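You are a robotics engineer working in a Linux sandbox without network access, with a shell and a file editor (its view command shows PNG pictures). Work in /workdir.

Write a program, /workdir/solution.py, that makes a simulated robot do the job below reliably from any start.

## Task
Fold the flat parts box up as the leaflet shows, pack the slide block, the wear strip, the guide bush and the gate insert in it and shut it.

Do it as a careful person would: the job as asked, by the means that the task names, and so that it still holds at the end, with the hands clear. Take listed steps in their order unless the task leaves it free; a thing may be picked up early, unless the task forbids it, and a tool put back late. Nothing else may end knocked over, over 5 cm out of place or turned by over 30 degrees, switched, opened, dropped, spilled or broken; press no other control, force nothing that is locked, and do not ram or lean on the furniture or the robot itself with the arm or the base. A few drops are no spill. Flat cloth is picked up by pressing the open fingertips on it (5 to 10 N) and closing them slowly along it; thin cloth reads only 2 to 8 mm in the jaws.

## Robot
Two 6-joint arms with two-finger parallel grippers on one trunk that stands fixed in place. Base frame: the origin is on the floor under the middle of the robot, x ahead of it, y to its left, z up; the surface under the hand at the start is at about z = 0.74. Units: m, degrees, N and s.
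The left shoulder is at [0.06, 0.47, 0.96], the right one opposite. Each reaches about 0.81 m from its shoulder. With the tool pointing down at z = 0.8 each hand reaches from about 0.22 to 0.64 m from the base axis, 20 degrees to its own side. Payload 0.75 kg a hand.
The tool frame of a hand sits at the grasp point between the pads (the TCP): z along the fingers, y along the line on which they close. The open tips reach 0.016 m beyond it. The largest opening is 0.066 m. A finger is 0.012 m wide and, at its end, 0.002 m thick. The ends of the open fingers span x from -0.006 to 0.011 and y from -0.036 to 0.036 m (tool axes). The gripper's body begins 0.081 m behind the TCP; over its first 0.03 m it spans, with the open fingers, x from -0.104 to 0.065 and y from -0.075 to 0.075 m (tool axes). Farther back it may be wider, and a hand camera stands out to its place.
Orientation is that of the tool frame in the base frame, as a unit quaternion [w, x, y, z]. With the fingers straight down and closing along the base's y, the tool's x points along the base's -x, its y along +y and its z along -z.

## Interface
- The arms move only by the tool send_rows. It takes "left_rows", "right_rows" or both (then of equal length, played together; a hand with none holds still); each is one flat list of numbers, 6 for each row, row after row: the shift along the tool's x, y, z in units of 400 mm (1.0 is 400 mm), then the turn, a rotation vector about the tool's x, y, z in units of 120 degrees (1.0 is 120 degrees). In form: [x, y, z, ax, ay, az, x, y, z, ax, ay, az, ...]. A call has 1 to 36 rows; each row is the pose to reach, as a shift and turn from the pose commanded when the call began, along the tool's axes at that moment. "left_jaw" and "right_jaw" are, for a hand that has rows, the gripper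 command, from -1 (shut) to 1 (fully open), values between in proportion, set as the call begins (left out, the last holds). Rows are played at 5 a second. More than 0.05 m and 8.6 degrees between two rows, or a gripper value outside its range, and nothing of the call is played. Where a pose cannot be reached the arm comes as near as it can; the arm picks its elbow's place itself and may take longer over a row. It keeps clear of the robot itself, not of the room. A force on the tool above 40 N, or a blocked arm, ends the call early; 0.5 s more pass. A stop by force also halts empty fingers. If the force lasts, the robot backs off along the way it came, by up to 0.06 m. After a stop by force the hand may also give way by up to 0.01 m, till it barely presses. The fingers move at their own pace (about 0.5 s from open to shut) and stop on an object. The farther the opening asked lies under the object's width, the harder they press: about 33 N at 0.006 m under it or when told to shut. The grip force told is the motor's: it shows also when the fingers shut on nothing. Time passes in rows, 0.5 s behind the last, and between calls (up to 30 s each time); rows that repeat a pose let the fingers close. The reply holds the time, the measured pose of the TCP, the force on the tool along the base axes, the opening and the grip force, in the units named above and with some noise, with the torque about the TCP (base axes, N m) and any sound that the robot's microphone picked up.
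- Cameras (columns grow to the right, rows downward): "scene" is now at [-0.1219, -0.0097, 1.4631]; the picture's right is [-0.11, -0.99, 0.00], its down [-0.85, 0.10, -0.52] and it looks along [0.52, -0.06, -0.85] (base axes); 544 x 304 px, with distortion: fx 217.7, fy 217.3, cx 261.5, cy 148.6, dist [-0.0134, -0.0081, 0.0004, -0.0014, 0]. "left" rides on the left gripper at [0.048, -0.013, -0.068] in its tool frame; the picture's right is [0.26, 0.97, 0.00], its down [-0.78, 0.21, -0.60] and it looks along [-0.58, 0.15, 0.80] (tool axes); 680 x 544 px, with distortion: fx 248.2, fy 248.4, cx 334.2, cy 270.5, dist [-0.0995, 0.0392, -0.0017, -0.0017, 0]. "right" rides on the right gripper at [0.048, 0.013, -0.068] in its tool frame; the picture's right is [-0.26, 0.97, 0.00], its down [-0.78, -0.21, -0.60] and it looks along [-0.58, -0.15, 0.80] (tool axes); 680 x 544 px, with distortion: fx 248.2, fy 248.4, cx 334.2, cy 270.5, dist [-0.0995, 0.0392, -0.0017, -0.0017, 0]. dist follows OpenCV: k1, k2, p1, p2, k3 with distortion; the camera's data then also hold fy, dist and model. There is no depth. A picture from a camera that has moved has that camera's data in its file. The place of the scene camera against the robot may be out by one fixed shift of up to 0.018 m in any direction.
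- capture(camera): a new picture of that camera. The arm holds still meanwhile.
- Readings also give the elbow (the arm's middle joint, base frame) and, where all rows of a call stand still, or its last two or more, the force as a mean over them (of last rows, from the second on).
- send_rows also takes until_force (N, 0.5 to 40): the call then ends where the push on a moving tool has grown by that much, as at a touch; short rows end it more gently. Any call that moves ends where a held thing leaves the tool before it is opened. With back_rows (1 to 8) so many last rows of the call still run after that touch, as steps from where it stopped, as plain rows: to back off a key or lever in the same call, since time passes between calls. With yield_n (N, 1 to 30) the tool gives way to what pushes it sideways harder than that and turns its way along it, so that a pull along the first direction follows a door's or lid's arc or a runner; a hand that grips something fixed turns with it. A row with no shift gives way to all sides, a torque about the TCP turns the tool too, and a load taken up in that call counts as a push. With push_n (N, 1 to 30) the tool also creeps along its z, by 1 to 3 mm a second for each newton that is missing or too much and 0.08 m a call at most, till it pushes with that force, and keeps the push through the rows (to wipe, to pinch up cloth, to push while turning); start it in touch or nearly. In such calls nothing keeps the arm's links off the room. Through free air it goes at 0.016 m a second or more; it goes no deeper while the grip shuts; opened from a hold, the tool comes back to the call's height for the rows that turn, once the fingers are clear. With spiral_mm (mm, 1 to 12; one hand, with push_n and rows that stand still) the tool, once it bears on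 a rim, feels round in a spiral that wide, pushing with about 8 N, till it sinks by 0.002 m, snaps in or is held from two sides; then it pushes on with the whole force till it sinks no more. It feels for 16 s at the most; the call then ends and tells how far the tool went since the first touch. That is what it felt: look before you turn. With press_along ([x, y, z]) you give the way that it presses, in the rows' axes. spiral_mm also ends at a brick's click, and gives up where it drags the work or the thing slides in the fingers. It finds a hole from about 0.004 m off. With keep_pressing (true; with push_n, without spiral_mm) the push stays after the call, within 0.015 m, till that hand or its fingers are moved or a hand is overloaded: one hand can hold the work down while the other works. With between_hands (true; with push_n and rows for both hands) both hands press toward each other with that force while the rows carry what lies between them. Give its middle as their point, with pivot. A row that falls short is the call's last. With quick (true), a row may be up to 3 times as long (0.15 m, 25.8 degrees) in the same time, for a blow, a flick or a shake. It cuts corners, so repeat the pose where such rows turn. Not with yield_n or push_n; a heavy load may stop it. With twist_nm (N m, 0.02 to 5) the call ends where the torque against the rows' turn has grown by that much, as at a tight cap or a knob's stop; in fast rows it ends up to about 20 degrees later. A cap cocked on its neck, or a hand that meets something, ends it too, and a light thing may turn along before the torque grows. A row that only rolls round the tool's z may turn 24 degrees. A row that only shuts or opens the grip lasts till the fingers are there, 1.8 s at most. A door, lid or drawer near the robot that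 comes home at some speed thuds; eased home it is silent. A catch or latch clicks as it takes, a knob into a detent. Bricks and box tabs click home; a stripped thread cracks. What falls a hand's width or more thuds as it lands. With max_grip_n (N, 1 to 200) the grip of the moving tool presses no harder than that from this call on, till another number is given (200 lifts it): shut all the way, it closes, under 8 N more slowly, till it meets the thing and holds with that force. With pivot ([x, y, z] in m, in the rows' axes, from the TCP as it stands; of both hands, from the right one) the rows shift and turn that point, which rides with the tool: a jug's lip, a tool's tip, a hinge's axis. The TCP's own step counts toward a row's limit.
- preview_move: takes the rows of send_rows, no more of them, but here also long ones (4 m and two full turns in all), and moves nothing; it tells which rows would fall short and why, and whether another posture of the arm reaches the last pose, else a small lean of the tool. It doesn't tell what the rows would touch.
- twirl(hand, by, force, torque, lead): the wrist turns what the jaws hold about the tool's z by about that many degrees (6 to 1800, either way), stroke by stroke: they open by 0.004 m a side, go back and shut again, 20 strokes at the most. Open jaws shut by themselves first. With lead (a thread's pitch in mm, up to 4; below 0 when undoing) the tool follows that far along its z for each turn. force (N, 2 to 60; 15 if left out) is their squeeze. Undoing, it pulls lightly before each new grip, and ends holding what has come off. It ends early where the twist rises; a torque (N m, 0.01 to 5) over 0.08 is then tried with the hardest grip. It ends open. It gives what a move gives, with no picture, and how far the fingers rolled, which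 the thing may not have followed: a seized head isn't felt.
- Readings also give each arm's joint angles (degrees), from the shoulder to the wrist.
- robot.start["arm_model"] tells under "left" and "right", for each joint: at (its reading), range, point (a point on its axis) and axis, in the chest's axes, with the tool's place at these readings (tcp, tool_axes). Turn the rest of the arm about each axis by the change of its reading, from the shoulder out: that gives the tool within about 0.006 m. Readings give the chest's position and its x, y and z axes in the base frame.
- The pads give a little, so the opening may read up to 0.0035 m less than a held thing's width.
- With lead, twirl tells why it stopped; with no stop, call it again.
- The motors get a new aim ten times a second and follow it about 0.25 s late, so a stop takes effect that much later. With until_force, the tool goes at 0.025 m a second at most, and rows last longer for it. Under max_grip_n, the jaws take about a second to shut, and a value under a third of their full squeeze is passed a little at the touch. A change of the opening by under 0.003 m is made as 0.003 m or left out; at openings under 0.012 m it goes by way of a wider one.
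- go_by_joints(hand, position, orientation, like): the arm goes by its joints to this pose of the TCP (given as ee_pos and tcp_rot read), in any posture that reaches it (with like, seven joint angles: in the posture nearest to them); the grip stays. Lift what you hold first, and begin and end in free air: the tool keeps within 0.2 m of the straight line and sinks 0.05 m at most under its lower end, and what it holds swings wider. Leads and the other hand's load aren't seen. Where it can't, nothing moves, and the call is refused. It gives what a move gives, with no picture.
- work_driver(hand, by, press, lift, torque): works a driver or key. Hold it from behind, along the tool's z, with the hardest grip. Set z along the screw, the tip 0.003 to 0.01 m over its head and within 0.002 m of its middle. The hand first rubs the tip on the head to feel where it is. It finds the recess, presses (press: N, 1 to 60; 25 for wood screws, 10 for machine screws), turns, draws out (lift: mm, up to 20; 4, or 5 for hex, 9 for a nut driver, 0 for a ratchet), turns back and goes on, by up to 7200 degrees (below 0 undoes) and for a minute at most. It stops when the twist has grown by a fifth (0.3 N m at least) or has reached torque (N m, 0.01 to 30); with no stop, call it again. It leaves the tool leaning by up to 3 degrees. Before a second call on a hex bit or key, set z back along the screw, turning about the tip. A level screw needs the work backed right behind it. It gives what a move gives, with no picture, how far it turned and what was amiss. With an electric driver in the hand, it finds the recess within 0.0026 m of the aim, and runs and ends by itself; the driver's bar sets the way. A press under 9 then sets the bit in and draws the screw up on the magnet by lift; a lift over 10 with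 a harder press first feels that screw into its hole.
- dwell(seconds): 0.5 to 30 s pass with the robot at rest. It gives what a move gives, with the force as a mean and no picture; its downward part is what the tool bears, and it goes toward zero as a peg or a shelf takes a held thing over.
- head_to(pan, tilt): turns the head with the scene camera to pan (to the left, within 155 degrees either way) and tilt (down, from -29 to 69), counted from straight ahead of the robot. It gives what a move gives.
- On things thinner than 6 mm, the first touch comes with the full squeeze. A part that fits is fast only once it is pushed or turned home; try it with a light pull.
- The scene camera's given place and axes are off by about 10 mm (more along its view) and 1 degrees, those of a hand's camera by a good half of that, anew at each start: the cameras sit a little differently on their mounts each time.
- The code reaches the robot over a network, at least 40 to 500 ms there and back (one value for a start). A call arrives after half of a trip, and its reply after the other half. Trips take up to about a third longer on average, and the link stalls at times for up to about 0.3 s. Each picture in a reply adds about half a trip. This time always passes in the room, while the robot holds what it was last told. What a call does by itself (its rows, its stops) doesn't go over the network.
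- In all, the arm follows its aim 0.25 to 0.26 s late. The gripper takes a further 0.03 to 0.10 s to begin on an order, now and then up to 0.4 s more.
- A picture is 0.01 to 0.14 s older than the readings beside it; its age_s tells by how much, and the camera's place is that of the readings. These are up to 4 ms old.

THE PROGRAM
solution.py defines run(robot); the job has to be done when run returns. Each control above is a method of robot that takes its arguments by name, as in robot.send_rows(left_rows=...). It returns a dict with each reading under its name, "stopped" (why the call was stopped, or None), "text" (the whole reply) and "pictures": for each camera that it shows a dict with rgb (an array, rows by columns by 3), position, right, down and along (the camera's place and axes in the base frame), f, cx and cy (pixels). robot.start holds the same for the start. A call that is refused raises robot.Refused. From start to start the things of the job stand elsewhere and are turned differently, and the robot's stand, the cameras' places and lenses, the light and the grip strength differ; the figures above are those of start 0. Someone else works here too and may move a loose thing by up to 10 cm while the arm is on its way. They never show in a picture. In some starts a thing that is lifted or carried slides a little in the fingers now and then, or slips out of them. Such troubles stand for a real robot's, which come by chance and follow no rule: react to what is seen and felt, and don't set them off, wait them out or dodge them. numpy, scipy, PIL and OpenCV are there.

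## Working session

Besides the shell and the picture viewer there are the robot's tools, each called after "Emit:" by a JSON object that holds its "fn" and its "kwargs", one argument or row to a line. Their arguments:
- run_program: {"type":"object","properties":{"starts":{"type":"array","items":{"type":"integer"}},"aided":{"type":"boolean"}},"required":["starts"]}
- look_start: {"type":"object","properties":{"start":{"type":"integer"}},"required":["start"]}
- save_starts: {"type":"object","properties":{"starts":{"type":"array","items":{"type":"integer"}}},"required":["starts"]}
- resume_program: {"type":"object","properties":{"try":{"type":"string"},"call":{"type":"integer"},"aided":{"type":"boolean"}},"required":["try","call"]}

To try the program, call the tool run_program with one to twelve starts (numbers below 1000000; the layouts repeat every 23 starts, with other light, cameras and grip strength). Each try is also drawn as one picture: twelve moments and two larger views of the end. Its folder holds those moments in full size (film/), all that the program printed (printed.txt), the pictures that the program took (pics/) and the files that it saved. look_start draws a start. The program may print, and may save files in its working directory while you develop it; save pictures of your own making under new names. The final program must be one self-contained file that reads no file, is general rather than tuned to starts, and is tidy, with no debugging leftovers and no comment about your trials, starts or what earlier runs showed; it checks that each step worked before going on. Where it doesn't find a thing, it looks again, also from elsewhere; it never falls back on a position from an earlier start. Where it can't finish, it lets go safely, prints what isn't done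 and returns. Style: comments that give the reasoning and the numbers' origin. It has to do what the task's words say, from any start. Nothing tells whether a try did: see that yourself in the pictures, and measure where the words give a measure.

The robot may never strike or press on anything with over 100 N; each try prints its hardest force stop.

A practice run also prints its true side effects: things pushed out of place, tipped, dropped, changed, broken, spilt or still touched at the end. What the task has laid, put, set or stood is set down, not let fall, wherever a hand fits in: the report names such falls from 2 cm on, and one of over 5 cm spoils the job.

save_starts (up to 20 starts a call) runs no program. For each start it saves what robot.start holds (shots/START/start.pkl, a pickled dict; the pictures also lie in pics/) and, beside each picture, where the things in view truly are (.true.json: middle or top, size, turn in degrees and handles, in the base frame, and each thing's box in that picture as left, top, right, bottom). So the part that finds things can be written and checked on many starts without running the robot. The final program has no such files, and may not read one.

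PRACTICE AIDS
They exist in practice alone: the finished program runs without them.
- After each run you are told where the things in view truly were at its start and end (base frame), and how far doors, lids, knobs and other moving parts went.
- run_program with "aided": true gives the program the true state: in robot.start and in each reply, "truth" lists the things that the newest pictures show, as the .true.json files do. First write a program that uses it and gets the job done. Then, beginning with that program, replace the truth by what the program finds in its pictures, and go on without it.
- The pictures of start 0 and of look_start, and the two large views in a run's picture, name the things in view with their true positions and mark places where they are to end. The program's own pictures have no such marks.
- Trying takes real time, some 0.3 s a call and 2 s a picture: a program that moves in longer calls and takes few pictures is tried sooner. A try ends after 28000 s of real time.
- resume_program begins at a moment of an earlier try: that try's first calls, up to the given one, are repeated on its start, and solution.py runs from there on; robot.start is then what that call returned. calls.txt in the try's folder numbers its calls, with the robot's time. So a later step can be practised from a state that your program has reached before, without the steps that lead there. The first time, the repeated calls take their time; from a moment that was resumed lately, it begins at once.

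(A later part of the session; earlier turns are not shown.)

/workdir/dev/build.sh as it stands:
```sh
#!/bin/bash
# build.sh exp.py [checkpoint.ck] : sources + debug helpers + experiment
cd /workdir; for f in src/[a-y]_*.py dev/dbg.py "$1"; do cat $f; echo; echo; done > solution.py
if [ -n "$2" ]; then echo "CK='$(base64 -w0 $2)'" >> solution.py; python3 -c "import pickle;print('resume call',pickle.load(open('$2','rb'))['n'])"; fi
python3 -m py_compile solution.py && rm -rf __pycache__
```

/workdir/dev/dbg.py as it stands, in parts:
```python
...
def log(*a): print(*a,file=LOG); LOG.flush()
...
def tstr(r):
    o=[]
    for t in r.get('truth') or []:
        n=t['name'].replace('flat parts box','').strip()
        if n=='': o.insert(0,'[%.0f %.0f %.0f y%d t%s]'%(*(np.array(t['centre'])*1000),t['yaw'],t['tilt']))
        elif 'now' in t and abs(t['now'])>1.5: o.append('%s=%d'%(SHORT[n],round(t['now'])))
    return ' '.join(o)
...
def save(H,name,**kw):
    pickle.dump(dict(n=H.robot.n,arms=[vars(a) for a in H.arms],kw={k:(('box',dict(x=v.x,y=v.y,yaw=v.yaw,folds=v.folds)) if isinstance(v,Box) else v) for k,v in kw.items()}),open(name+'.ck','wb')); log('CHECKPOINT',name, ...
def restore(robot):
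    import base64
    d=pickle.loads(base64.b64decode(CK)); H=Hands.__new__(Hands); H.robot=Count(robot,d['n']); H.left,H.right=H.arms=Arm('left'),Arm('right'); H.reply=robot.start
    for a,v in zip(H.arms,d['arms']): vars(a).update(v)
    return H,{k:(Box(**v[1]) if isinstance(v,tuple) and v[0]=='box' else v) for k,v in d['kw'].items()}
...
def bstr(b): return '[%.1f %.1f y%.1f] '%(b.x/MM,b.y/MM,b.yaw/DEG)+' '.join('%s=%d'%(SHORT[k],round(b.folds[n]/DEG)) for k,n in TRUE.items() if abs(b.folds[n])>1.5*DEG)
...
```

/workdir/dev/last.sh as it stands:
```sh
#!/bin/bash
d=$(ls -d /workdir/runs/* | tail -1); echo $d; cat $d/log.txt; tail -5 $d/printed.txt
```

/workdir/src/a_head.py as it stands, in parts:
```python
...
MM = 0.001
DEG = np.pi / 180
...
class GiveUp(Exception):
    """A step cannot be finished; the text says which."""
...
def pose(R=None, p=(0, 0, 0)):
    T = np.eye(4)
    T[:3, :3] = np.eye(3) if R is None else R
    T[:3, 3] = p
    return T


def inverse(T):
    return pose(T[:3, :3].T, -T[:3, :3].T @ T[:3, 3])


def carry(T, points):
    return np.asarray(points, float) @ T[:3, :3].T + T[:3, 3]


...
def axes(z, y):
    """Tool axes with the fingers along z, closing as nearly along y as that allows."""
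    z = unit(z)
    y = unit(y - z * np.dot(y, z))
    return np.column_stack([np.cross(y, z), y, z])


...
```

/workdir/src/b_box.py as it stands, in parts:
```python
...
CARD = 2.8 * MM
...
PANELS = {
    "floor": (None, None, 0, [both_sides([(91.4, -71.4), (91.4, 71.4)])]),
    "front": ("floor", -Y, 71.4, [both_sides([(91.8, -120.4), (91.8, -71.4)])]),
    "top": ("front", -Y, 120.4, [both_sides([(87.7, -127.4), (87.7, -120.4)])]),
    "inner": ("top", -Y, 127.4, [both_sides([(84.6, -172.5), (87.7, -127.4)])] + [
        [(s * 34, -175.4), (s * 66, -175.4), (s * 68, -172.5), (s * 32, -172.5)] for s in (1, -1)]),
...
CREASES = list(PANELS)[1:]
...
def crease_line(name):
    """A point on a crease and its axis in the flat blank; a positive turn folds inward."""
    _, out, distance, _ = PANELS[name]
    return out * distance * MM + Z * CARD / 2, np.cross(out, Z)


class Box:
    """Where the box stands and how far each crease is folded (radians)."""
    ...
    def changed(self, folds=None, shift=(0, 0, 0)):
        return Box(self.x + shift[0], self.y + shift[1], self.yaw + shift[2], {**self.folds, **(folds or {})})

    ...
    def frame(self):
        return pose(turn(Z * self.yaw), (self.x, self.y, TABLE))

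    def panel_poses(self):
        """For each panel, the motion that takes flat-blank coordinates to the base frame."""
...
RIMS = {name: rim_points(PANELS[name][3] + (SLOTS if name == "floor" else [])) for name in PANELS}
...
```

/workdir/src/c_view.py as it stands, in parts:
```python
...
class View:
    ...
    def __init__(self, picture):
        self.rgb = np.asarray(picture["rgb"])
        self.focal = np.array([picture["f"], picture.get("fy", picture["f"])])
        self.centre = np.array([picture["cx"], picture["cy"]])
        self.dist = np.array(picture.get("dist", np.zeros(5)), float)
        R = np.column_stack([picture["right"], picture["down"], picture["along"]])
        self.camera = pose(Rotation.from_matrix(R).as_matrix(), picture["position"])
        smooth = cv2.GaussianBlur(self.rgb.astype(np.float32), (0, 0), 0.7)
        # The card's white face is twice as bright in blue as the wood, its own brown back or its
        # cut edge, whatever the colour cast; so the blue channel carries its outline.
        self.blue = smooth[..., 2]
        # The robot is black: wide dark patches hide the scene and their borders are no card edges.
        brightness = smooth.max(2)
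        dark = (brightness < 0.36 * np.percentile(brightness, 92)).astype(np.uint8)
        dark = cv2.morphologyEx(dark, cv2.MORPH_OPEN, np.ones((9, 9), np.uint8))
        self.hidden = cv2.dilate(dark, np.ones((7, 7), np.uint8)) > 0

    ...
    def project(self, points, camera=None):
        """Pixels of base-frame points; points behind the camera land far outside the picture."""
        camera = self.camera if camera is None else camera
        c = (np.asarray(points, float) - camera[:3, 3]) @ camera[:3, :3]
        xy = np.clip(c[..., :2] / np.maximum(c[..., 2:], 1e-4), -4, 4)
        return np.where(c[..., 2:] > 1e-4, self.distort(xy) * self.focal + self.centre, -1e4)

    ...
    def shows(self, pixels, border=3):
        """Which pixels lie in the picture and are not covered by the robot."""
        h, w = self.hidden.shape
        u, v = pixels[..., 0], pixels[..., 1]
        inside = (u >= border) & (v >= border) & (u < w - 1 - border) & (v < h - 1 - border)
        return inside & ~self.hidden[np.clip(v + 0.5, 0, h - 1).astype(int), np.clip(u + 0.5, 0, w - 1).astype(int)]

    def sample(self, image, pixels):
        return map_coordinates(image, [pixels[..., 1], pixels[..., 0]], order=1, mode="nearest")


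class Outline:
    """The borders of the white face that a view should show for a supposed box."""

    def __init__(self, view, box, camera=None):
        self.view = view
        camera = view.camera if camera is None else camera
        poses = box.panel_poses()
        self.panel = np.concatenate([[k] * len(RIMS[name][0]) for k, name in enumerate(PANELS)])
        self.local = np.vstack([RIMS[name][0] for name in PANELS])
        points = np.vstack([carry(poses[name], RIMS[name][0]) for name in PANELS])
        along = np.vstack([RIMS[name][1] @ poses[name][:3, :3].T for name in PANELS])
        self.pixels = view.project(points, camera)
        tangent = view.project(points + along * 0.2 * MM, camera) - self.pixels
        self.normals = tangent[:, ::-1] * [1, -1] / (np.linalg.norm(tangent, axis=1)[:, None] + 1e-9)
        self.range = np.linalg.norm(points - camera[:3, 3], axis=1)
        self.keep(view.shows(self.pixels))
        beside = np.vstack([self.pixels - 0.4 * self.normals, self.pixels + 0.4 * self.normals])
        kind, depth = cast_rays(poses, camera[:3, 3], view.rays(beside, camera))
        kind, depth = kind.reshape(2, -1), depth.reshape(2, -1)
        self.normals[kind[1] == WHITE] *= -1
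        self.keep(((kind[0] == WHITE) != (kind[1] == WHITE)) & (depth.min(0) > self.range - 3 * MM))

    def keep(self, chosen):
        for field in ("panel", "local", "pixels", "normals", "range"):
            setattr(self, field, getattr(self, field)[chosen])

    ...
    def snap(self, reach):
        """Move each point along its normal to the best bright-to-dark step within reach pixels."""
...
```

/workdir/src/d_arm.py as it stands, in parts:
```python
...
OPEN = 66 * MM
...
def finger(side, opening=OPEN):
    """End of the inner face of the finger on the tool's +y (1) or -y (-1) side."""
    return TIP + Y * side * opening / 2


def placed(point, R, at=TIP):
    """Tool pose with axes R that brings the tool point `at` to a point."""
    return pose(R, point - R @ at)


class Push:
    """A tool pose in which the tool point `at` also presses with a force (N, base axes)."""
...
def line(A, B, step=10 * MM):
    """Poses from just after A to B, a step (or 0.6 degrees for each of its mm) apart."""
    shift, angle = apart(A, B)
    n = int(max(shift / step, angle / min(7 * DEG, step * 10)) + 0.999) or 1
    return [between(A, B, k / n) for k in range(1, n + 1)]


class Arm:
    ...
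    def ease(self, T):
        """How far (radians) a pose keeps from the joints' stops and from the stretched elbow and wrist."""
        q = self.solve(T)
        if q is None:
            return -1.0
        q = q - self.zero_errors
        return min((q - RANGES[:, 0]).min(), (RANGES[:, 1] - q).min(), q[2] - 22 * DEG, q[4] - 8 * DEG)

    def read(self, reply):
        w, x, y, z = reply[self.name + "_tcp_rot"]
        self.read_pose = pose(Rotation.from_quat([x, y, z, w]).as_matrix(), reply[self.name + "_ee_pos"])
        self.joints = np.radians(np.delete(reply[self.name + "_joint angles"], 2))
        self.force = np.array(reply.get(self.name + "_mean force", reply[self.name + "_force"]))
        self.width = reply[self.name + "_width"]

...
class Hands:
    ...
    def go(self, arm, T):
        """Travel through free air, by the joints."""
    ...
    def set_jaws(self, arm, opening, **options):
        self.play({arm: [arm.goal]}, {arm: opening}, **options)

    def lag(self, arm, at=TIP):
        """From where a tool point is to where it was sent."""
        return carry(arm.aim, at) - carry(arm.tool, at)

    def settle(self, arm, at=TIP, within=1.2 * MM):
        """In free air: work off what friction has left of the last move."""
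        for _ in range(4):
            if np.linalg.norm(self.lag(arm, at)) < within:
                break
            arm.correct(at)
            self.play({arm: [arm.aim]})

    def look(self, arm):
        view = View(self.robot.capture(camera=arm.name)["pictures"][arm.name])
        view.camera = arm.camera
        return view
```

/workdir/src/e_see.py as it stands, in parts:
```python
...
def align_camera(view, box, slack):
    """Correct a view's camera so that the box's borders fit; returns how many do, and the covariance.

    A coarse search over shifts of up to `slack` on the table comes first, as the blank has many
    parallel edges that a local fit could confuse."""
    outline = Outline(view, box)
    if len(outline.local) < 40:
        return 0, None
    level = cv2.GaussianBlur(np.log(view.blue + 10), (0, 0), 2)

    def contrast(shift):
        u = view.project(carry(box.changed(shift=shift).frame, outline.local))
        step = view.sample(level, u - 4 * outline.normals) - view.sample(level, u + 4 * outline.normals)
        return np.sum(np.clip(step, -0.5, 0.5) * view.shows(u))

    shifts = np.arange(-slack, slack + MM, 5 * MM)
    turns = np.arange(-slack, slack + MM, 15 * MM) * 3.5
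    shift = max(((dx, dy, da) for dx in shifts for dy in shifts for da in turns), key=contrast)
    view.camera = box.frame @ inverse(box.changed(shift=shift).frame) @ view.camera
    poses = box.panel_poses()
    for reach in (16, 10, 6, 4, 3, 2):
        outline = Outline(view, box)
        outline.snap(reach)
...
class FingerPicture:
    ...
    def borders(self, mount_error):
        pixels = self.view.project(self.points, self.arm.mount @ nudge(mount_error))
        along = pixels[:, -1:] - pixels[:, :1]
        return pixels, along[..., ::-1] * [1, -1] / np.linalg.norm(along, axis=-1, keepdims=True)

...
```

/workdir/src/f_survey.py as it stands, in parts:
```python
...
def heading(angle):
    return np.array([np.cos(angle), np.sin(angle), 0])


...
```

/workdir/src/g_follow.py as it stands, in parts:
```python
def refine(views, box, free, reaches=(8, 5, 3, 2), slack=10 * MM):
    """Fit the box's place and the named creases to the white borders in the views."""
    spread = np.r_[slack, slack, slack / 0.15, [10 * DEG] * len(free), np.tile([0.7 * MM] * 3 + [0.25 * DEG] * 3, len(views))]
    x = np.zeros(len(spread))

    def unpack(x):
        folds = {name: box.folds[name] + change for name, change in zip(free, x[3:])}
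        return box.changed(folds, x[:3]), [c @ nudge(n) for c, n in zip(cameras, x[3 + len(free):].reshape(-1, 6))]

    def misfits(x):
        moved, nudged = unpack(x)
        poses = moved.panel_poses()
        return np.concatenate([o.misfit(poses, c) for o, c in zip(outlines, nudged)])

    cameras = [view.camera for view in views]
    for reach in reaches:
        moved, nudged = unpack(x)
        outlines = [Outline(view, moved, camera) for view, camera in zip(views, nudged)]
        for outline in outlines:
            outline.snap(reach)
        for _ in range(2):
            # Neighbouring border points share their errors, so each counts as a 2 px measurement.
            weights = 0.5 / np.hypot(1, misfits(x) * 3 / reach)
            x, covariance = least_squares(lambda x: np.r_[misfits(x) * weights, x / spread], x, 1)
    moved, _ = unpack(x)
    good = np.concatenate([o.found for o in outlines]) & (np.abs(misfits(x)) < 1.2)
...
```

```bash
cd /workdir
cat >> src/g_follow.py <<'E'


def family(name):
    """A panel and all that hangs on it."""
    return [name] + [n for child in CREASES if PANELS[child][0] == name for n in family(child)]


def border_score(view, outline, pixels, width):
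    """Sum of the steps in brightness across supposed borders."""
    level = view.log_blue[width]
    step = view.sample(level, pixels - width * outline.normals) - view.sample(level, pixels + width * outline.normals)
    return np.sum(np.clip(step, -0.4, 0.4) * view.shows(pixels))


def follow(views, box, unsure=None, slack=20 * MM):
    """Find the box again near where it was; `unsure` gives ranges for creases that may have changed much."""
    unsure = unsure or {}
    known = [n for n in PANELS if not any(n in family(name) for name in unsure)]
    outlines = [Outline(view, box, panels=known) for view in views]

    def place_score(shift):
        move = box.changed(shift=shift).frame @ inverse(box.frame)
        return sum(border_score(v, o, v.project(carry(move, o.points)), 4) for v, o in zip(views, outlines))

    shifts = np.arange(-slack, slack + MM, 4 * MM)
    turns = np.arange(-slack, slack + MM, 5 * MM) * 6
    box = box.changed(shift=max(((dx, dy, da) for dx in shifts for dy in shifts for da in turns), key=place_score))
    box = refine(views, box, [], (8, 5, 3), panels=known)
    for name, (least, most) in unsure.items():
        def fold_score(angle):
            outlines = [Outline(view, box.changed({name: angle}), panels=family(name)) for view in views]
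            return sum(border_score(v, o, o.pixels, 2) for v, o in zip(views, outlines))
        box = box.changed({name: max(np.arange(least, most + DEG, 2 * DEG), key=fold_score)})
    return refine(views, box, [n for n in CREASES if n in unsure or abs(box.folds[n]) > 3 * DEG], (4, 3, 2), unsure=unsure)
E
python3 - <<'E'
p='src/g_follow.py'; s=open(p).read()
s=s.replace("def refine(views, box, free, reaches=(8, 5, 3, 2), slack=10 * MM):","def refine(views, box, free, reaches=(8, 5, 3, 2), panels=PANELS, unsure=()):")
s=s.replace("np.r_[slack, slack, slack / 0.15, [10 * DEG] * len(free), np.tile(","np.r_[10 * MM, 10 * MM, 4 * DEG, [(8 if n in unsure else 2) * DEG for n in free],\n                   np.tile(")
s=s.replace("Outline(view, moved, camera) for","Outline(view, moved, camera, panels) for")
open(p,'w').write(s)
p='src/c_view.py'; s=open(p).read()
s=s.replace("def __init__(self, view, box, camera=None):","def __init__(self, view, box, camera=None, panels=PANELS):")
s=s.replace('''        self.panel = np.concatenate([[k] * len(RIMS[name][0]) for k, name in enumerate(PANELS)])
        self.local = np.vstack([RIMS[name][0] for name in PANELS])
        points = np.vstack([carry(poses[name], RIMS[name][0]) for name in PANELS])
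        along = np.vstack([RIMS[name][1] @ poses[name][:3, :3].T for name in PANELS])
''','''        self.panel = np.concatenate([[list(PANELS).index(name)] * len(RIMS[name][0]) for name in panels])
        self.local = np.vstack([RIMS[name][0] for name in panels])
        self.points = points = np.vstack([carry(poses[name], RIMS[name][0]) for name in panels])
        along = np.vstack([RIMS[name][1] @ poses[name][:3, :3].T for name in panels])
''')
s=s.replace('("panel", "local", "pixels"','("panel", "local", "points", "pixels"')
s=s.replace('''        # The robot is black''','''        self.log_blue = {width: cv2.GaussianBlur(np.log(self.blue + 10), (0, 0), width / 2) for width in (2, 4)}
        # The robot is black''')
open(p,'w').write(s)
p='src/e_see.py'; s=open(p).read()
s=s.replace('''    level = cv2.GaussianBlur(np.log(view.blue + 10), (0, 0), 2)

    def contrast(shift):
        u = view.project(carry(box.changed(shift=shift).frame, outline.local))
        step = view.sample(level, u - 4 * outline.normals) - view.sample(level, u + 4 * outline.normals)
        return np.sum(np.clip(step, -0.5, 0.5) * view.shows(u))
''','''
    def contrast(shift):
        return border_score(view, outline, view.project(carry(box.changed(shift=shift).frame, outline.local)), 4)
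''')
open(p,'w').write(s)
E
cat > src/h_fold.py <<'E'
# ---------------------------------------------------------------- folding with one hand
HOVER = 0.11


def raised(T, height):
    return pose(None, Z * height) @ T


class Fork:
    """One finger pins the card beside a crease while the other works on the panel beyond it.

    The blank weighs too little to stay put against a crease, so something must hold it down."""

    def __init__(self, hands, arm, box, name, along, inset):
        self.hands, self.arm, self.inset = hands, arm, inset
        parent = box.panel_poses()[PANELS[name][0]]
        point, axis = crease_line(name)
        self.out = parent[:3, :3] @ PANELS[name][1]
        self.pin = carry(parent, point + np.abs(axis) * along + Z * CARD / 2) - self.out * inset
        self.flat = -CARD / OPEN   # the tilt with one finger on the card and one on the table
        self.ease, self.side = max((min(arm.ease(self.goal(tilt, OPEN, side=side).T) for tilt in np.radians([0, 20, 44])), side)
                                   for side in (1, -1))

    def goal(self, tilt, opening, press=0, other=0, side=None):
        """The line of the jaws rises by tilt; the pinning finger presses with `press`, the other with `other`."""
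        side = side or self.side
        R = axes(self.out * np.sin(tilt) - Z * np.cos(tilt), side * (self.out * np.cos(tilt) + Z * np.sin(tilt)))
        heel = 2 * MM * (tilt > 0)   # a tilted fingertip stands on the outer edge of its 2 mm end
        at = finger(-side, opening + 2 * heel)
        centre = at + (finger(side, opening) - at) * other / max(press + other, 1)
        return Push(placed(self.pin - self.out * heel, R, at), -Z * (press + other), centre)

    def play(self, goals, opening=None, **options):
        return self.hands.play({self.arm: goals}, None if opening is None else {self.arm: opening}, **options)

    def land(self, press):
        T = self.goal(self.flat, OPEN).T
        self.hands.move(self.arm, raised(T, 50 * MM), step=25 * MM, jaw=OPEN)
        self.hands.move(self.arm, raised(T, 6 * MM), step=15 * MM)
        self.hands.settle(self.arm)
        return self.play([T, self.goal(self.flat, OPEN, press / 2, 2), self.goal(self.flat, OPEN, press, 3)])

    def prise(self, span, squeeze, press, tilt):
        """Squeeze the panel's edge toward the pin and tilt the hand: friction takes the edge along."""
        if not self.play([self.goal(self.flat, span, press, 3)] * 2, span - 9 * MM, max_grip_n=squeeze):
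            return False
        span = self.arm.width
        return self.play([self.goal(t, span, press * (1 - 0.3 * t)) for t in np.linspace(self.flat, tilt, 7)[1:]])

    def lower(self, tilt, press):
        """Let the panel go and put the free finger back on the table."""
        return self.play([self.goal(t, OPEN, press) for t in np.linspace(tilt, self.flat, 7)], OPEN)

    def trace(self, stations, press):
        """Go through (tilt, opening) stations; the jaws take a new opening only with a new call."""
        return all(self.play([self.goal(t, w, press) for t in np.linspace(last, t, 2 + int(abs(t - last) / (7 * DEG)))[1:]],
                             w, max_grip_n=15) for (last, _), (t, w) in zip(stations, stations[1:]))

    def leave(self):
        away = pose(None, -self.arm.aim[:3, 2] * 25 * MM + Z * 35 * MM)
        self.hands.move(self.arm, away @ self.arm.aim, step=15 * MM)
        self.hands.move(self.arm, raised(self.goal(0, OPEN).T, HOVER), step=25 * MM, jaw=OPEN)


def fold_panel(hands, arm, box, name, along, length, wanted):
    """Fold a flat panel till it rests at `wanted` or more; returns the box as then seen."""
    hands.go(arm, raised(Fork(hands, arm, box, name, along, 13 * MM).goal(0, OPEN).T, HOVER))
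    for _ in range(8):
        hands.set_jaws(arm, OPEN)
        view = hands.look(arm)
        keep(hands, view, box)  #DBG
        box = follow([view], box, {name: (box.folds[name] - 6 * DEG, 110 * DEG)})
        log(name, 'seen', bstr(box), 'fit %.2f doubt %.1f' % (box.fit, box.doubt[name] / DEG), '| true', tstr(hands.robot.truth))  #DBG
        angle = box.folds[name]
        if angle >= wanted:
            return box
        reach = length * np.cos(angle) + CARD / 2 * np.sin(angle)
        room = OPEN - 3.5 * MM - reach
        if angle < 28 * DEG:
            fork = Fork(hands, arm, box, name, along, min(room, 20 * MM))
            span = fork.inset + reach
            (fork.land(18) and fork.prise(span, 10, 18, 36 * DEG) and fork.lower(36 * DEG, 10)
             and fork.prise(span - 2 * MM, 6, 13, 42 * DEG) and fork.trace([(42 * DEG, span), (42 * DEG, OPEN)], 6))
        elif room < length + 2 * MM:
            fork = Fork(hands, arm, box, name, along, min(room, 24 * MM))
            span = fork.inset + reach
            shut = fork.inset * np.cos(44 * DEG) + CARD
            (fork.land(13) and fork.prise(span, 6, 13, 40 * DEG)
             and fork.trace([(40 * DEG, 0)] + [(44 * DEG, w) for w in np.linspace(arm.width, shut, 5)[1:]], 11)
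             and fork.trace([(44 * DEG, w) for w in (shut, 35 * MM, 50 * MM)], 6))
        else:
            fork = Fork(hands, arm, box, name, along, min(room, length + 6 * MM))
            stations = [(fork.flat, OPEN)]
            for a in np.radians([80, 100, 120, 140, 160, 178]):
                tip = 22 * MM * np.array([np.cos(a), np.sin(a)]) + CARD / 2 * np.array([np.sin(a), -np.cos(a) - 1]) + [fork.inset, 0]
                stations.append((np.arctan2(tip[1], tip[0]), np.hypot(*tip)))
            fork.land(12) and fork.trace(stations, 12)
            hands.play({arm: [Push(arm.aim, -Z * 12, finger(fork.side, arm.width))] * 2})
            log('   pressed', snap(hands, arm.name))  #DBG
            fork.trace([stations[k] for k in (6, 4, 2, 1)], 6)
        log('   stop', hands.reply['stopped'], hands.reply['text'][-40:].replace('\n', ' '))  #DBG
        fork.leave()
    raise GiveUp(f"the {name} does not stay up")
E
cat > /tmp/exp.py <<'E'
def drag(H,a,box,goal,N=8):
    grip=pose(None,[0,0,CARD])
    best=max((min(a.ease(b.frame@grip@placed(np.zeros(3),axes(-Z,heading(r)))) for b in(box,goal)),r) for r in np.radians(np.arange(0,360,45)))
    G=grip@placed(np.zeros(3),axes(-Z,heading(best[1])))
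    H.go(a,raised(box.frame@G,HOVER)); H.move(a,raised(box.frame@G,.006),step=.02,jaw=OPEN); H.settle(a)
    path=[box.frame@G]*2+line(box.frame@G,goal.frame@G,6*MM)
    H.play({a:[Push(T,-Z*N) for T in path]}); log('lag',H.lag(a)/MM,a.force)
    H.move(a,raised(a.aim,HOVER),step=.025); H.set_jaws(a,OPEN)
    v=H.look(a); b=follow([v],goal,slack=30*MM); log('drag',bstr(goal),bstr(b),b.fit,tstr(H.robot.truth)); return b
def run(robot):
    H,kw=restore(robot); box=kw['box']; a=H.right
    box=drag(H,a,box,Box(.345,-.22,-98*DEG))
    box=drag(H,a,box,Box(box.x,box.y,-118*DEG))
    box=drag(H,a,box,Box(.345,-.22,-112*DEG))
    for name,along,L,want in (('right side',0,49.3,62),('left side',0,49.3,62),('right wing',.2,40.8,86),('left wing',.2,40.8,86),('flap',0,40.8,90)):
        box=fold_panel(H,a,box,name,along,L*MM,want*DEG); save(H,name.replace(' ','_'),box=box)
E
dev/build.sh /tmp/exp.py runs/016_start0/cal.ck
```

```text
resume call 59
```

Emit:
{"fn": "resume_program", "kwargs": {
  "try": "016_start0",
  "call": 59,
  "aided": true
}}

```text
start 0: the program crashed; ended at 190 s after 65 calls; force stops 2, the hardest at 41 N; side effects: none; picture: runs/023_start0/film.png
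truly, at the start (base frame, m): flat parts box middle [0.352, -0.146, 0.741], turned -98.0 degrees; slide block middle [0.473, 0.059, 0.761], turned 160.0 degrees; flat parts box inside top [0.354, -0.146, 0.743], turned -98.0 degrees; wear strip middle [0.417, 0.172, 0.76], turned 160.0 degrees; guide bush middle [0.387, 0.091, 0.761], turned 160.0 degrees; gate insert middle [0.503, 0.14, 0.76], turned 160.0 degrees; flat parts box right side middle [0.336, -0.261, 0.741], turned to 0.0 degrees (shut 90.0, open 0.0); flat parts box back wall middle [0.448, -0.159, 0.741], turned to -0.0 degrees (shut 90.0, open 0.0); flat parts box right back ear middle [0.431, -0.274, 0.741], turned to 0.0 degrees (shut 90.0, open 0.0); flat parts box front wall middle [0.257, -0.132, 0.741], turned to -0.0 degrees (shut 90.0, open 0.0); flat parts box right front ear middle [0.239, -0.247, 0.741], turned to -0.0 degrees (shut 90.0, open 0.0); grey kit board middle [0.449, 0.123, 0.746], turned 160.0 degrees; flat parts box wall top middle [0.23, -0.128, 0.741], turned to -0.0 degrees (shut 90.0, open 0.0); flat parts box left side middle [0.369, -0.031, 0.741], turned to 0.0 degrees (shut 90.0, open 0.0); flat parts box lid middle [0.538, -0.172, 0.741], turned to 0.0 degrees (shut 90.0, open 0.0); flat parts box right lid wing middle [0.526, -0.277, 0.741], turned to 0.0 degrees (shut 90.0, open 0.0)
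truly, at the end (base frame, m): flat parts box middle [0.346, -0.185, 0.742], turned -100.0 degrees; slide block middle [0.473, 0.059, 0.761], turned 160.0 degrees; flat parts box inside top [0.348, -0.185, 0.743], turned -100.0 degrees; wear strip middle [0.417, 0.172, 0.76], turned 160.0 degrees; guide bush middle [0.387, 0.091, 0.761], turned 160.0 degrees; gate insert middle [0.503, 0.14, 0.76], turned 160.0 degrees; flat parts box right side middle [0.328, -0.285, 0.764], turned to 65.4 degrees (shut 90.0, open 0.0); flat parts box right back ear middle [0.422, -0.302, 0.764], turned to 0.1 degrees (shut 90.0, open 0.0); flat parts box right front ear middle [0.232, -0.268, 0.764], turned to 0.0 degrees (shut 90.0, open 0.0); flat parts box back wall middle [0.441, -0.202, 0.742], turned to -0.0 degrees (shut 90.0, open 0.0); flat parts box front wall middle [0.251, -0.168, 0.742], turned to 0.4 degrees (shut 90.0, open 0.0); flat parts box wall top middle [0.224, -0.163, 0.742], turned to -0.0 degrees (shut 90.0, open 0.0); flat parts box right lid wing middle [0.515, -0.322, 0.742], turned to 0.0 degrees (shut 90.0, open 0.0); flat parts box inner wall middle [0.197, -0.158, 0.742], turned to -0.0 degrees (shut 90.0, open 0.0); flat parts box lid middle [0.53, -0.218, 0.741], turned to 0.0 degrees (shut 90.0, open 0.0); flat parts box left side middle [0.366, -0.07, 0.742], turned to 0.2 degrees (shut 90.0, open 0.0)
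truly, parts that move: flat parts box right side turns from 90 (shut) to 0 (open) degrees: 0 at the start, 0 to 125.6 on the way, 65.4 at the end; flat parts box back wall turns from 90 (shut) to 0 (open) degrees: -0 at the start, -0 to 0.3 on the way, -0 at the end; flat parts box right back ear turns from 90 (shut) to 0 (open) degrees: 0 at the start, 0 to 0.1 on the way, 0.1 at the end; flat parts box front wall turns from 90 (shut) to 0 (open) degrees: -0 at the start, -0 to 0.7 on the way, 0.4 at the end; flat parts box right front ear turns from 90 (shut) to 0 (open) degrees: -0 at the start, -0 to -0 on the way, 0 at the end; flat parts box wall top turns from 90 (shut) to 0 (open) degrees: -0 at the start, -0 to -0 on the way, -0 at the end; flat parts box left side turns from 90 (shut) to 0 (open) degrees: 0 at the start, 0 to 0.2 on the way, 0.2 at the end; flat parts box lid turns from 90 (shut) to 0 (open) degrees: 0 at the start, -0.4 to 0 on the way, 0 at the end
Traceback (most recent call last):
  File "solution.py", line 1037, in run
    box=fold_panel(H,a,box,name,along,L*MM,want*DEG); save(H,name.replace(' ','_'),box=box)
                                                      ~~~~^^^^^^^^^^^^^^^^^^^^^^^^^^^^^^^^^
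  File "solution.py", line 990, in save
    pickle.dump(dict(n=H.robot.n,arms=[vars(a) for a in H.arms],kw={k:(('box',dict(x=v.x,y=v.y,yaw=v.yaw,folds=v.folds)) if isinstance(v,Box) else v) for k,v in kw.items()}),open(name+'.ck','wb')); log('CHECKPOINT',name,H.robot.n,'t=%.0f'%H.reply['time'])
    ~~~~~~~~~~~^^^^^^^^^^^^^^^^^^^^^^^^^^^^^^^^^^^^^^^^^^^^^^^^^^^^^^^^^^^^^^^^^^^^^^^^^^^^^^^^^^^^^^^^^^^^^^^^^^^^^^^^^^^^^^^^^^^^^^^^^^^^^^^^^^^^^^^^^^^^^^^^^^^^^^^^^^^^^^^^^^^^^^^^^^^^^^^^^^^^^
_pickle.PicklingError: Can't pickle <class '<run_path>.Push'>: import of module '<run_path>' failed
```

```bash
cd /workdir; dev/last.sh
```

```text
/workdir/runs/023_start0
lag [ 3.1 -6.2 -0.1] [5.2 8.7 3.3]
drag [345.0 -220.0 y-98.0]  [341.0 -210.5 y-95.3]  0.9817073170731707 [348 -212 741 y-95 t0]
lag [-2.1 -0.3 -0.3] [ 3.1  0.6 12.1]
drag [341.0 -210.5 y-118.0]  [352.7 -202.0 y-105.2]  0.0911854103343465 [344 -215 741 y-96 t0]
lag [ 0.6 -3.  -0.1] [7.7 7.1 1.6]
drag [345.0 -220.0 y-112.0]  [327.2 -226.9 y-96.0]  0.9858156028368794 [335 -228 741 y-96 t0]
right side seen [327.9 -226.9 y-96.0] RS=-2 fit 0.97 doubt 1.8 | true [335 -228 741 y-96 t0]
   stop None  0.0, 1.0]] head pan, tilt: [-6.5, 58.5]
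right side seen [326.8 -228.5 y-96.0] RS=33 fit 1.00 doubt 0.9 | true [334 -229 742 y-96 t0] RS=31
   stop stopped in row 1 (right hand): the force on the tool passed its limit at 40 N (the readings are from after the stop); the commanded pose is now the measured one e commanded pose is now the measured one
right side seen [330.3 -210.2 y-97.5] RS=39 fit 1.00 doubt 0.9 | true [337 -211 742 y-98 t0] RS=38
   stop stopped in row 1 (right hand): the force on the tool passed its limit at 41 N (the readings are from after the stop); the commanded pose is now the measured one e commanded pose is now the measured one
right side seen [338.3 -184.1 y-99.8] RS=66 fit 0.99 doubt 0.8 | true [346 -185 742 y-100 t0] RS=65
                                                      ~~~~^^^^^^^^^^^^^^^^^^^^^^^^^^^^^^^^^
  File "solution.py", line 990, in save
    pickle.dump(dict(n=H.robot.n,arms=[vars(a) for a in H.arms],kw={k:(('box',dict(x=v.x,y=v.y,yaw=v.yaw,folds=v.folds)) if isinstance(v,Box) else v) for k,v in kw.items()}),open(name+'.ck','wb')); log('CHECKPOINT',name,H.robot.n,'t=%.0f'%H.reply['time'])
    ~~~~~~~~~~~^^^^^^^^^^^^^^^^^^^^^^^^^^^^^^^^^^^^^^^^^^^^^^^^^^^^^^^^^^^^^^^^^^^^^^^^^^^^^^^^^^^^^^^^^^^^^^^^^^^^^^^^^^^^^^^^^^^^^^^^^^^^^^^^^^^^^^^^^^^^^^^^^^^^^^^^^^^^^^^^^^^^^^^^^^^^^^^^^^^^^
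_pickle.PicklingError: Can't pickle <class '<run_path>.Push'>: import of module '<run_path>' failed
```

```bash
cd /workdir; python3 - <<'E'
p='dev/dbg.py'; s=open(p).read()
s=s.replace("arms=[vars(a) for a in H.arms]","arms=[{**vars(a),'goal':vars(a.goal)} for a in H.arms]")
s=s.replace("for a,v in zip(H.arms,d['arms']): vars(a).update(v)","for a,v in zip(H.arms,d['arms']): vars(a).update(v); a.goal=Push(**v['goal']) if v.get('goal') else Push(a.aim)")
open(p,'w').write(s)
p='src/h_fold.py'; s=open(p).read()
s=s.replace('''        return all(self.play([self.goal(t, w, press) for t in np.linspace(last, t, 2 + int(abs(t - last) / (7 * DEG)))[1:]],
                             w, max_grip_n=15) for (last, _), (t, w) in zip(stations, stations[1:]))
''','''        for (tilt, opening), (next_tilt, next_opening) in zip(stations, stations[1:]):
            # Shutting lifts the pin off the card, opening drives it in: the arm follows the one and leads the other.
            first = [self.goal(tilt, max(opening, next_opening), press)] * 2
            tilts = np.linspace(tilt, next_tilt, 2 + int(abs(next_tilt - tilt) / (7 * DEG)))[1:]
            if not self.play(first + [self.goal(t, next_opening, press) for t in tilts], next_opening, max_grip_n=15):
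                return False
        return True
''')
s=s.replace("fork.trace([(40 * DEG, 0)] + [(44 * DEG, w) for w in np.linspace(arm.width, shut, 5)[1:]], 11)","fork.trace([(40 * DEG, arm.width)] + [(44 * DEG, w) for w in np.linspace(arm.width, shut, 7)[1:]], 10)")
s=s.replace('''
             and fork.trace([(44 * DEG, w) for w in (shut, 35 * MM, 50 * MM)], 6))''',''')''')
s=s.replace(" and fork.trace([(42 * DEG, span), (42 * DEG, OPEN)], 6))",")")
s=s.replace('''            fork.trace([stations[k] for k in (6, 4, 2, 1)], 6)
''','')
s=s.replace('''        away = pose(None, -self.arm.aim[:3, 2] * 25 * MM + Z * 35 * MM)
        self.hands.move(self.arm, away @ self.arm.aim, step=15 * MM)
        self.hands.move(self.arm, raised(self.goal(0, OPEN).T, HOVER), step=25 * MM, jaw=OPEN)
''','''        """Open the jaws with the pinning finger kept in place, so that the panel springs back unhindered."""
        arm = self.arm
        now = carry(arm.aim, finger(-self.side, arm.width))
        T = placed(now + Z * 2 * MM, arm.aim[:3, :3], finger(-self.side))
        self.hands.move(arm, T, step=12 * MM, jaw=OPEN, max_grip_n=200)
        self.hands.move(arm, raised(T, 25 * MM) @ pose(None, -Z * 25 * MM), raised(self.goal(0, OPEN).T, HOVER), step=20 * MM)
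''')
s=s.replace("hands.reply['stopped'], hands.reply['text'][-40:].replace('\\n', ' ')","hands.reply['stopped'], arm.force")
open(p,'w').write(s)
E
cat > /tmp/exp.py <<'E'
def drag(H,a,box,goal,N=10):
    best=None
    for sx in (1,-1):
      for k in (1,-1):
        G=placed(np.array([sx*92,96,2.8])*MM,axes(-Z,Y*k)); c=(min(a.ease(b.frame@G) for b in(box,goal)),sx,k,G)
        if best is None or c[0]>best[0]: best=c
    G=best[3]; log(best[:3])
    H.go(a,raised(box.frame@G,HOVER)); H.move(a,raised(box.frame@G,.006),step=.02,jaw=50*MM); H.settle(a)
    path=[box.frame@G]*2+line(box.frame@G,goal.frame@G,6*MM)
    H.play({a:[Push(T,-Z*N) for T in path]}); log('lag',H.lag(a)/MM,a.force)
    H.move(a,raised(a.aim,HOVER),step=.025); H.set_jaws(a,OPEN)
    v=H.look(a); b=follow([v],goal,slack=30*MM); log('drag',bstr(goal),bstr(b),b.fit,tstr(H.robot.truth)); return b
def run(robot):
    H,kw=restore(robot); box=kw['box']; a=H.right
    box=drag(H,a,box,Box(.345,-.22,-98*DEG))
    box=drag(H,a,box,Box(box.x,box.y,-123*DEG))
    box=drag(H,a,box,Box(.345,-.22,-112*DEG))
    for name,along,L,want in (('right side',0,49.3,62),('left side',0,49.3,62),('right wing',.2,40.8,86),('left wing',.2,40.8,86),('flap',0,40.8,90)):
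        box=fold_panel(H,a,box,name,along,L*MM,want*DEG); save(H,name.replace(' ','_'),box=box)
E
dev/build.sh /tmp/exp.py runs/016_start0/cal.ck
```

```text
resume call 59
```

Emit:
{"fn": "resume_program", "kwargs": {
  "try": "016_start0",
  "call": 59,
  "aided": true
}}

```text
start 0: the program crashed; ended at 400 s after 208 calls; force stops 3, the hardest at 41 N; side effects: none; picture: runs/024_start0/film.png
truly, at the start (base frame, m): flat parts box middle [0.352, -0.146, 0.741], turned -98.0 degrees; slide block middle [0.473, 0.059, 0.761], turned 160.0 degrees; flat parts box inside top [0.354, -0.146, 0.743], turned -98.0 degrees; wear strip middle [0.417, 0.172, 0.76], turned 160.0 degrees; guide bush middle [0.387, 0.091, 0.761], turned 160.0 degrees; gate insert middle [0.503, 0.14, 0.76], turned 160.0 degrees; flat parts box right side middle [0.336, -0.261, 0.741], turned to 0.0 degrees (shut 90.0, open 0.0); flat parts box back wall middle [0.448, -0.159, 0.741], turned to -0.0 degrees (shut 90.0, open 0.0); flat parts box right back ear middle [0.431, -0.274, 0.741], turned to 0.0 degrees (shut 90.0, open 0.0); flat parts box front wall middle [0.257, -0.132, 0.741], turned to -0.0 degrees (shut 90.0, open 0.0); flat parts box right front ear middle [0.239, -0.247, 0.741], turned to -0.0 degrees (shut 90.0, open 0.0); grey kit board middle [0.449, 0.123, 0.746], turned 160.0 degrees; flat parts box wall top middle [0.23, -0.128, 0.741], turned to -0.0 degrees (shut 90.0, open 0.0); flat parts box left side middle [0.369, -0.031, 0.741], turned to 0.0 degrees (shut 90.0, open 0.0); flat parts box lid middle [0.538, -0.172, 0.741], turned to 0.0 degrees (shut 90.0, open 0.0); flat parts box right lid wing middle [0.526, -0.277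, 0.741], turned to 0.0 degrees (shut 90.0, open 0.0)
truly, at the end (base frame, m): flat parts box middle [0.534, -0.235, 0.742], turned 63.0 degrees; slide block middle [0.473, 0.059, 0.761], turned 160.0 degrees; flat parts box inside top [0.533, -0.234, 0.743], turned 63.0 degrees; wear strip middle [0.417, 0.172, 0.76], turned 160.0 degrees; guide bush middle [0.387, 0.091, 0.761], turned 160.0 degrees; gate insert middle [0.503, 0.14, 0.76], turned 160.0 degrees; flat parts box left front ear middle [0.573, -0.373, 0.762], turned to 0.4 degrees (shut 90.0, open 0.0); flat parts box left side middle [0.486, -0.328, 0.762], turned to 55.7 degrees (shut 90.0, open 0.0); flat parts box front wall middle [0.62, -0.279, 0.742], turned to 0.0 degrees (shut 90.0, open 0.0); flat parts box wall top middle [0.645, -0.292, 0.742], turned to 0.3 degrees (shut 90.0, open 0.0); flat parts box inner wall middle [0.669, -0.304, 0.742], turned to 0.3 degrees (shut 90.0, open 0.0); flat parts box left back ear middle [0.401, -0.284, 0.762], turned to 1.1 degrees (shut 90.0, open 0.0); flat parts box back wall middle [0.449, -0.19, 0.742], turned to -0.0 degrees (shut 90.0, open 0.0); flat parts box right front ear middle [0.667, -0.19, 0.764], turned to 0.1 degrees (shut 90.0, open 0.0); flat parts box right side middle [0.581, -0.145, 0.764], turned to 67.1 degrees (shut 90.0, open 0.0); flat parts box right back ear middle [0.496, -0.101, 0.764], turned to 0.1 degrees (shut 90.0, open 0.0)
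truly, parts that move: flat parts box right side turns from 90 (shut) to 0 (open) degrees: 0 at the start, 0 to 126.3 on the way, 67.1 at the end; flat parts box back wall turns from 90 (shut) to 0 (open) degrees: -0 at the start, -1.6 to 11.9 on the way, -0 at the end; flat parts box right back ear turns from 90 (shut) to 0 (open) degrees: 0 at the start, -0.2 to 0.2 on the way, 0.1 at the end; flat parts box front wall turns from 90 (shut) to 0 (open) degrees: -0 at the start, -0 to 2.2 on the way, 0 at the end; flat parts box right front ear turns from 90 (shut) to 0 (open) degrees: -0 at the start, -0 to 0.2 on the way, 0.1 at the end; flat parts box wall top turns from 90 (shut) to 0 (open) degrees: -0 at the start, -0 to 9.1 on the way, 0.3 at the end; flat parts box left side turns from 90 (shut) to 0 (open) degrees: 0 at the start, 0 to 99 on the way, 55.7 at the end; flat parts box lid turns from 90 (shut) to 0 (open) degrees: 0 at the start, -1.1 to 5.2 on the way, 4.2 at the end
Traceback (most recent call last):
  File "solution.py", line 1046, in run
    box=fold_panel(H,a,box,name,along,L*MM,want*DEG); save(H,name.replace(' ','_'),box=box)
  File "solution.py", line 929, in fold_panel
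    hands.go(arm, raised(Fork(hands, arm, box, name, along, 13 * MM).goal(0, OPEN).T, HOVER))
    ~~~~~~~~^^^^^^^^^^^^^^^^^^^^^^^^^^^^^^^^^^^^^^^^^^^^^^^^^^^^^^^^^^^^^^^^^^^^^^^^^^^^^^^^^
  File "solution.py", line 490, in go
    order = arm.order_for(T)
  File "solution.py", line 444, in order_for
    raise GiveUp(f"the {self.name} hand cannot reach {np.round(T[:3, 3], 3)}")
<run_path>.GiveUp: the right hand cannot reach [ 0.6 -0.2  0.9]
```

```bash
cd /workdir; dev/last.sh
```

```text
/workdir/runs/024_start0
(np.float64(0.5295101723251839), 1, -1)
lag [  2.1 -11.4  -0.2] [4.9 6.2 5.4]
drag [345.0 -220.0 y-98.0]  [349.4 -203.8 y-99.7]  0.9159663865546218 [355 -206 741 y-100 t0]
(np.float64(0.4295978723708146), 1, -1)
lag [-3.2 -0.9 -0.4] [10.3  3.9  3.5]
drag [349.4 -203.8 y-123.0]  [332.0 -205.1 y-110.9]  0.9487179487179487 [338 -207 742 y-111 t0]
(np.float64(0.45299902756594357), 1, -1)
lag [  6.6 -11.9  -0.1] [-11.1   1.5  16.8]
drag [345.0 -220.0 y-112.0]  [338.8 -212.0 y-110.5]  0.9179331306990881 [344 -213 742 y-111 t0]
right side seen [337.1 -212.3 y-110.4] RS=-2 fit 0.98 doubt 1.7 | true [344 -213 742 y-111 t0]
   stop None [-5.4 -8.8 16.9]
right side seen [337.5 -212.2 y-110.6] RS=33 fit 1.00 doubt 0.9 | true [345 -213 741 y-111 t0] RS=31
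   stop stopped in row 3 (right hand): the force on the tool passed its limit at 40 N (the readings are from after the stop); the commanded pose is now the measured one [-0.9  0.6  5.5]
right side seen [365.2 -181.4 y-112.8] RS=37 fit 0.97 doubt 0.8 | true [373 -182 742 y-113 t0] RS=36
   stop stopped in row 3 (right hand): the force on the tool passed its limit at 40 N (the readings are from after the stop); the commanded pose is now the measured one [-3.  -1.2  4.7]
right side seen [380.3 -158.5 y-114.6] RS=39 fit 0.98 doubt 0.8 | true [388 -159 742 y-115 t0] RS=38
   stop None [-12.1 -13.5  21.5]
right side seen [390.0 -145.8 y-116.1] RS=70 fit 1.00 doubt 0.8 | true [397 -146 741 y-116 t0] RS=69
CHECKPOINT right_side 144 t=227
left side seen [388.1 -144.5 y-116.2] RS=71 LS=-2 fit 0.95 doubt 2.3 | true [397 -146 741 y-116 t0] RS=69
   stop None [5.8 5.7 0.8]
left side seen [385.1 -153.4 y-114.4] RS=72 LS=16 fit 0.97 doubt 1.4 | true [393 -155 741 y-115 t0] LS=14 RS=68
   stop None [5.3 5.1 1.7]
left side seen [383.5 -158.9 y-113.0] RS=72 LS=34 fit 0.94 doubt 0.9 | true [392 -161 741 y-113 t0] LS=33 RS=68
   stop None [ 1.5  4.8 15.3]
left side seen [375.2 -184.2 y-110.8] RS=72 LS=32 fit 0.94 doubt 0.8 | true [383 -186 741 y-111 t0] LS=32 RS=68
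   stop None [ 2.3  5.7 20.8]
left side seen [390.7 -176.4 y-117.9] RS=72 LS=64 fit 0.05 doubt 5.2 | true [396 -165 929 y-104 t60] LS=33 RS=68
CHECKPOINT left_side 211 t=325
right wing seen [398.6 -187.9 y-121.8] RS=72 LS=64 RW=77 fit 0.09 doubt 3.1 | true [555 -297 932 y70 t63] LS=33 RS=68
   pressed [593 -266 791 y56 t33] LS=34 BW=9 FW=2 WT=4 IW=4 LW=5 RS=68 LID=5
   stop None [ 6.4  0.9 10.5]
right wing seen [416.4 -202.8 y-126.1] RS=73 LS=64 RW=80 fit 0.21 doubt 1.9 | true [528 -250 743 y59 t1] LS=36 FW=2 WT=2 IW=2 RS=68
   pressed [526 -250 742 y60 t0] LS=79 RS=68
   stop None [7.1 0.1 9.3]
right wing seen [410.6 -197.8 y-121.4] RS=73 LS=64 RW=75 fit 0.26 doubt 1.3 | true [529 -244 742 y61 t0] LS=49 RS=67
   pressed [530 -244 742 y61 t0] LFE=6 LS=89 RS=67
   stop None [ 0.5 -0.8  9.4]
right wing seen [415.8 -189.2 y-117.2] RS=72 LS=64 RW=99 fit 0.26 doubt 8.0 | true [534 -235 742 y63 t0] LS=56 RS=67
CHECKPOINT right_wing 267 t=400
  File "solution.py", line 490, in go
    order = arm.order_for(T)
  File "solution.py", line 444, in order_for
    raise GiveUp(f"the {self.name} hand cannot reach {np.round(T[:3, 3], 3)}")
<run_path>.GiveUp: the right hand cannot reach [ 0.6 -0.2  0.9]
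```

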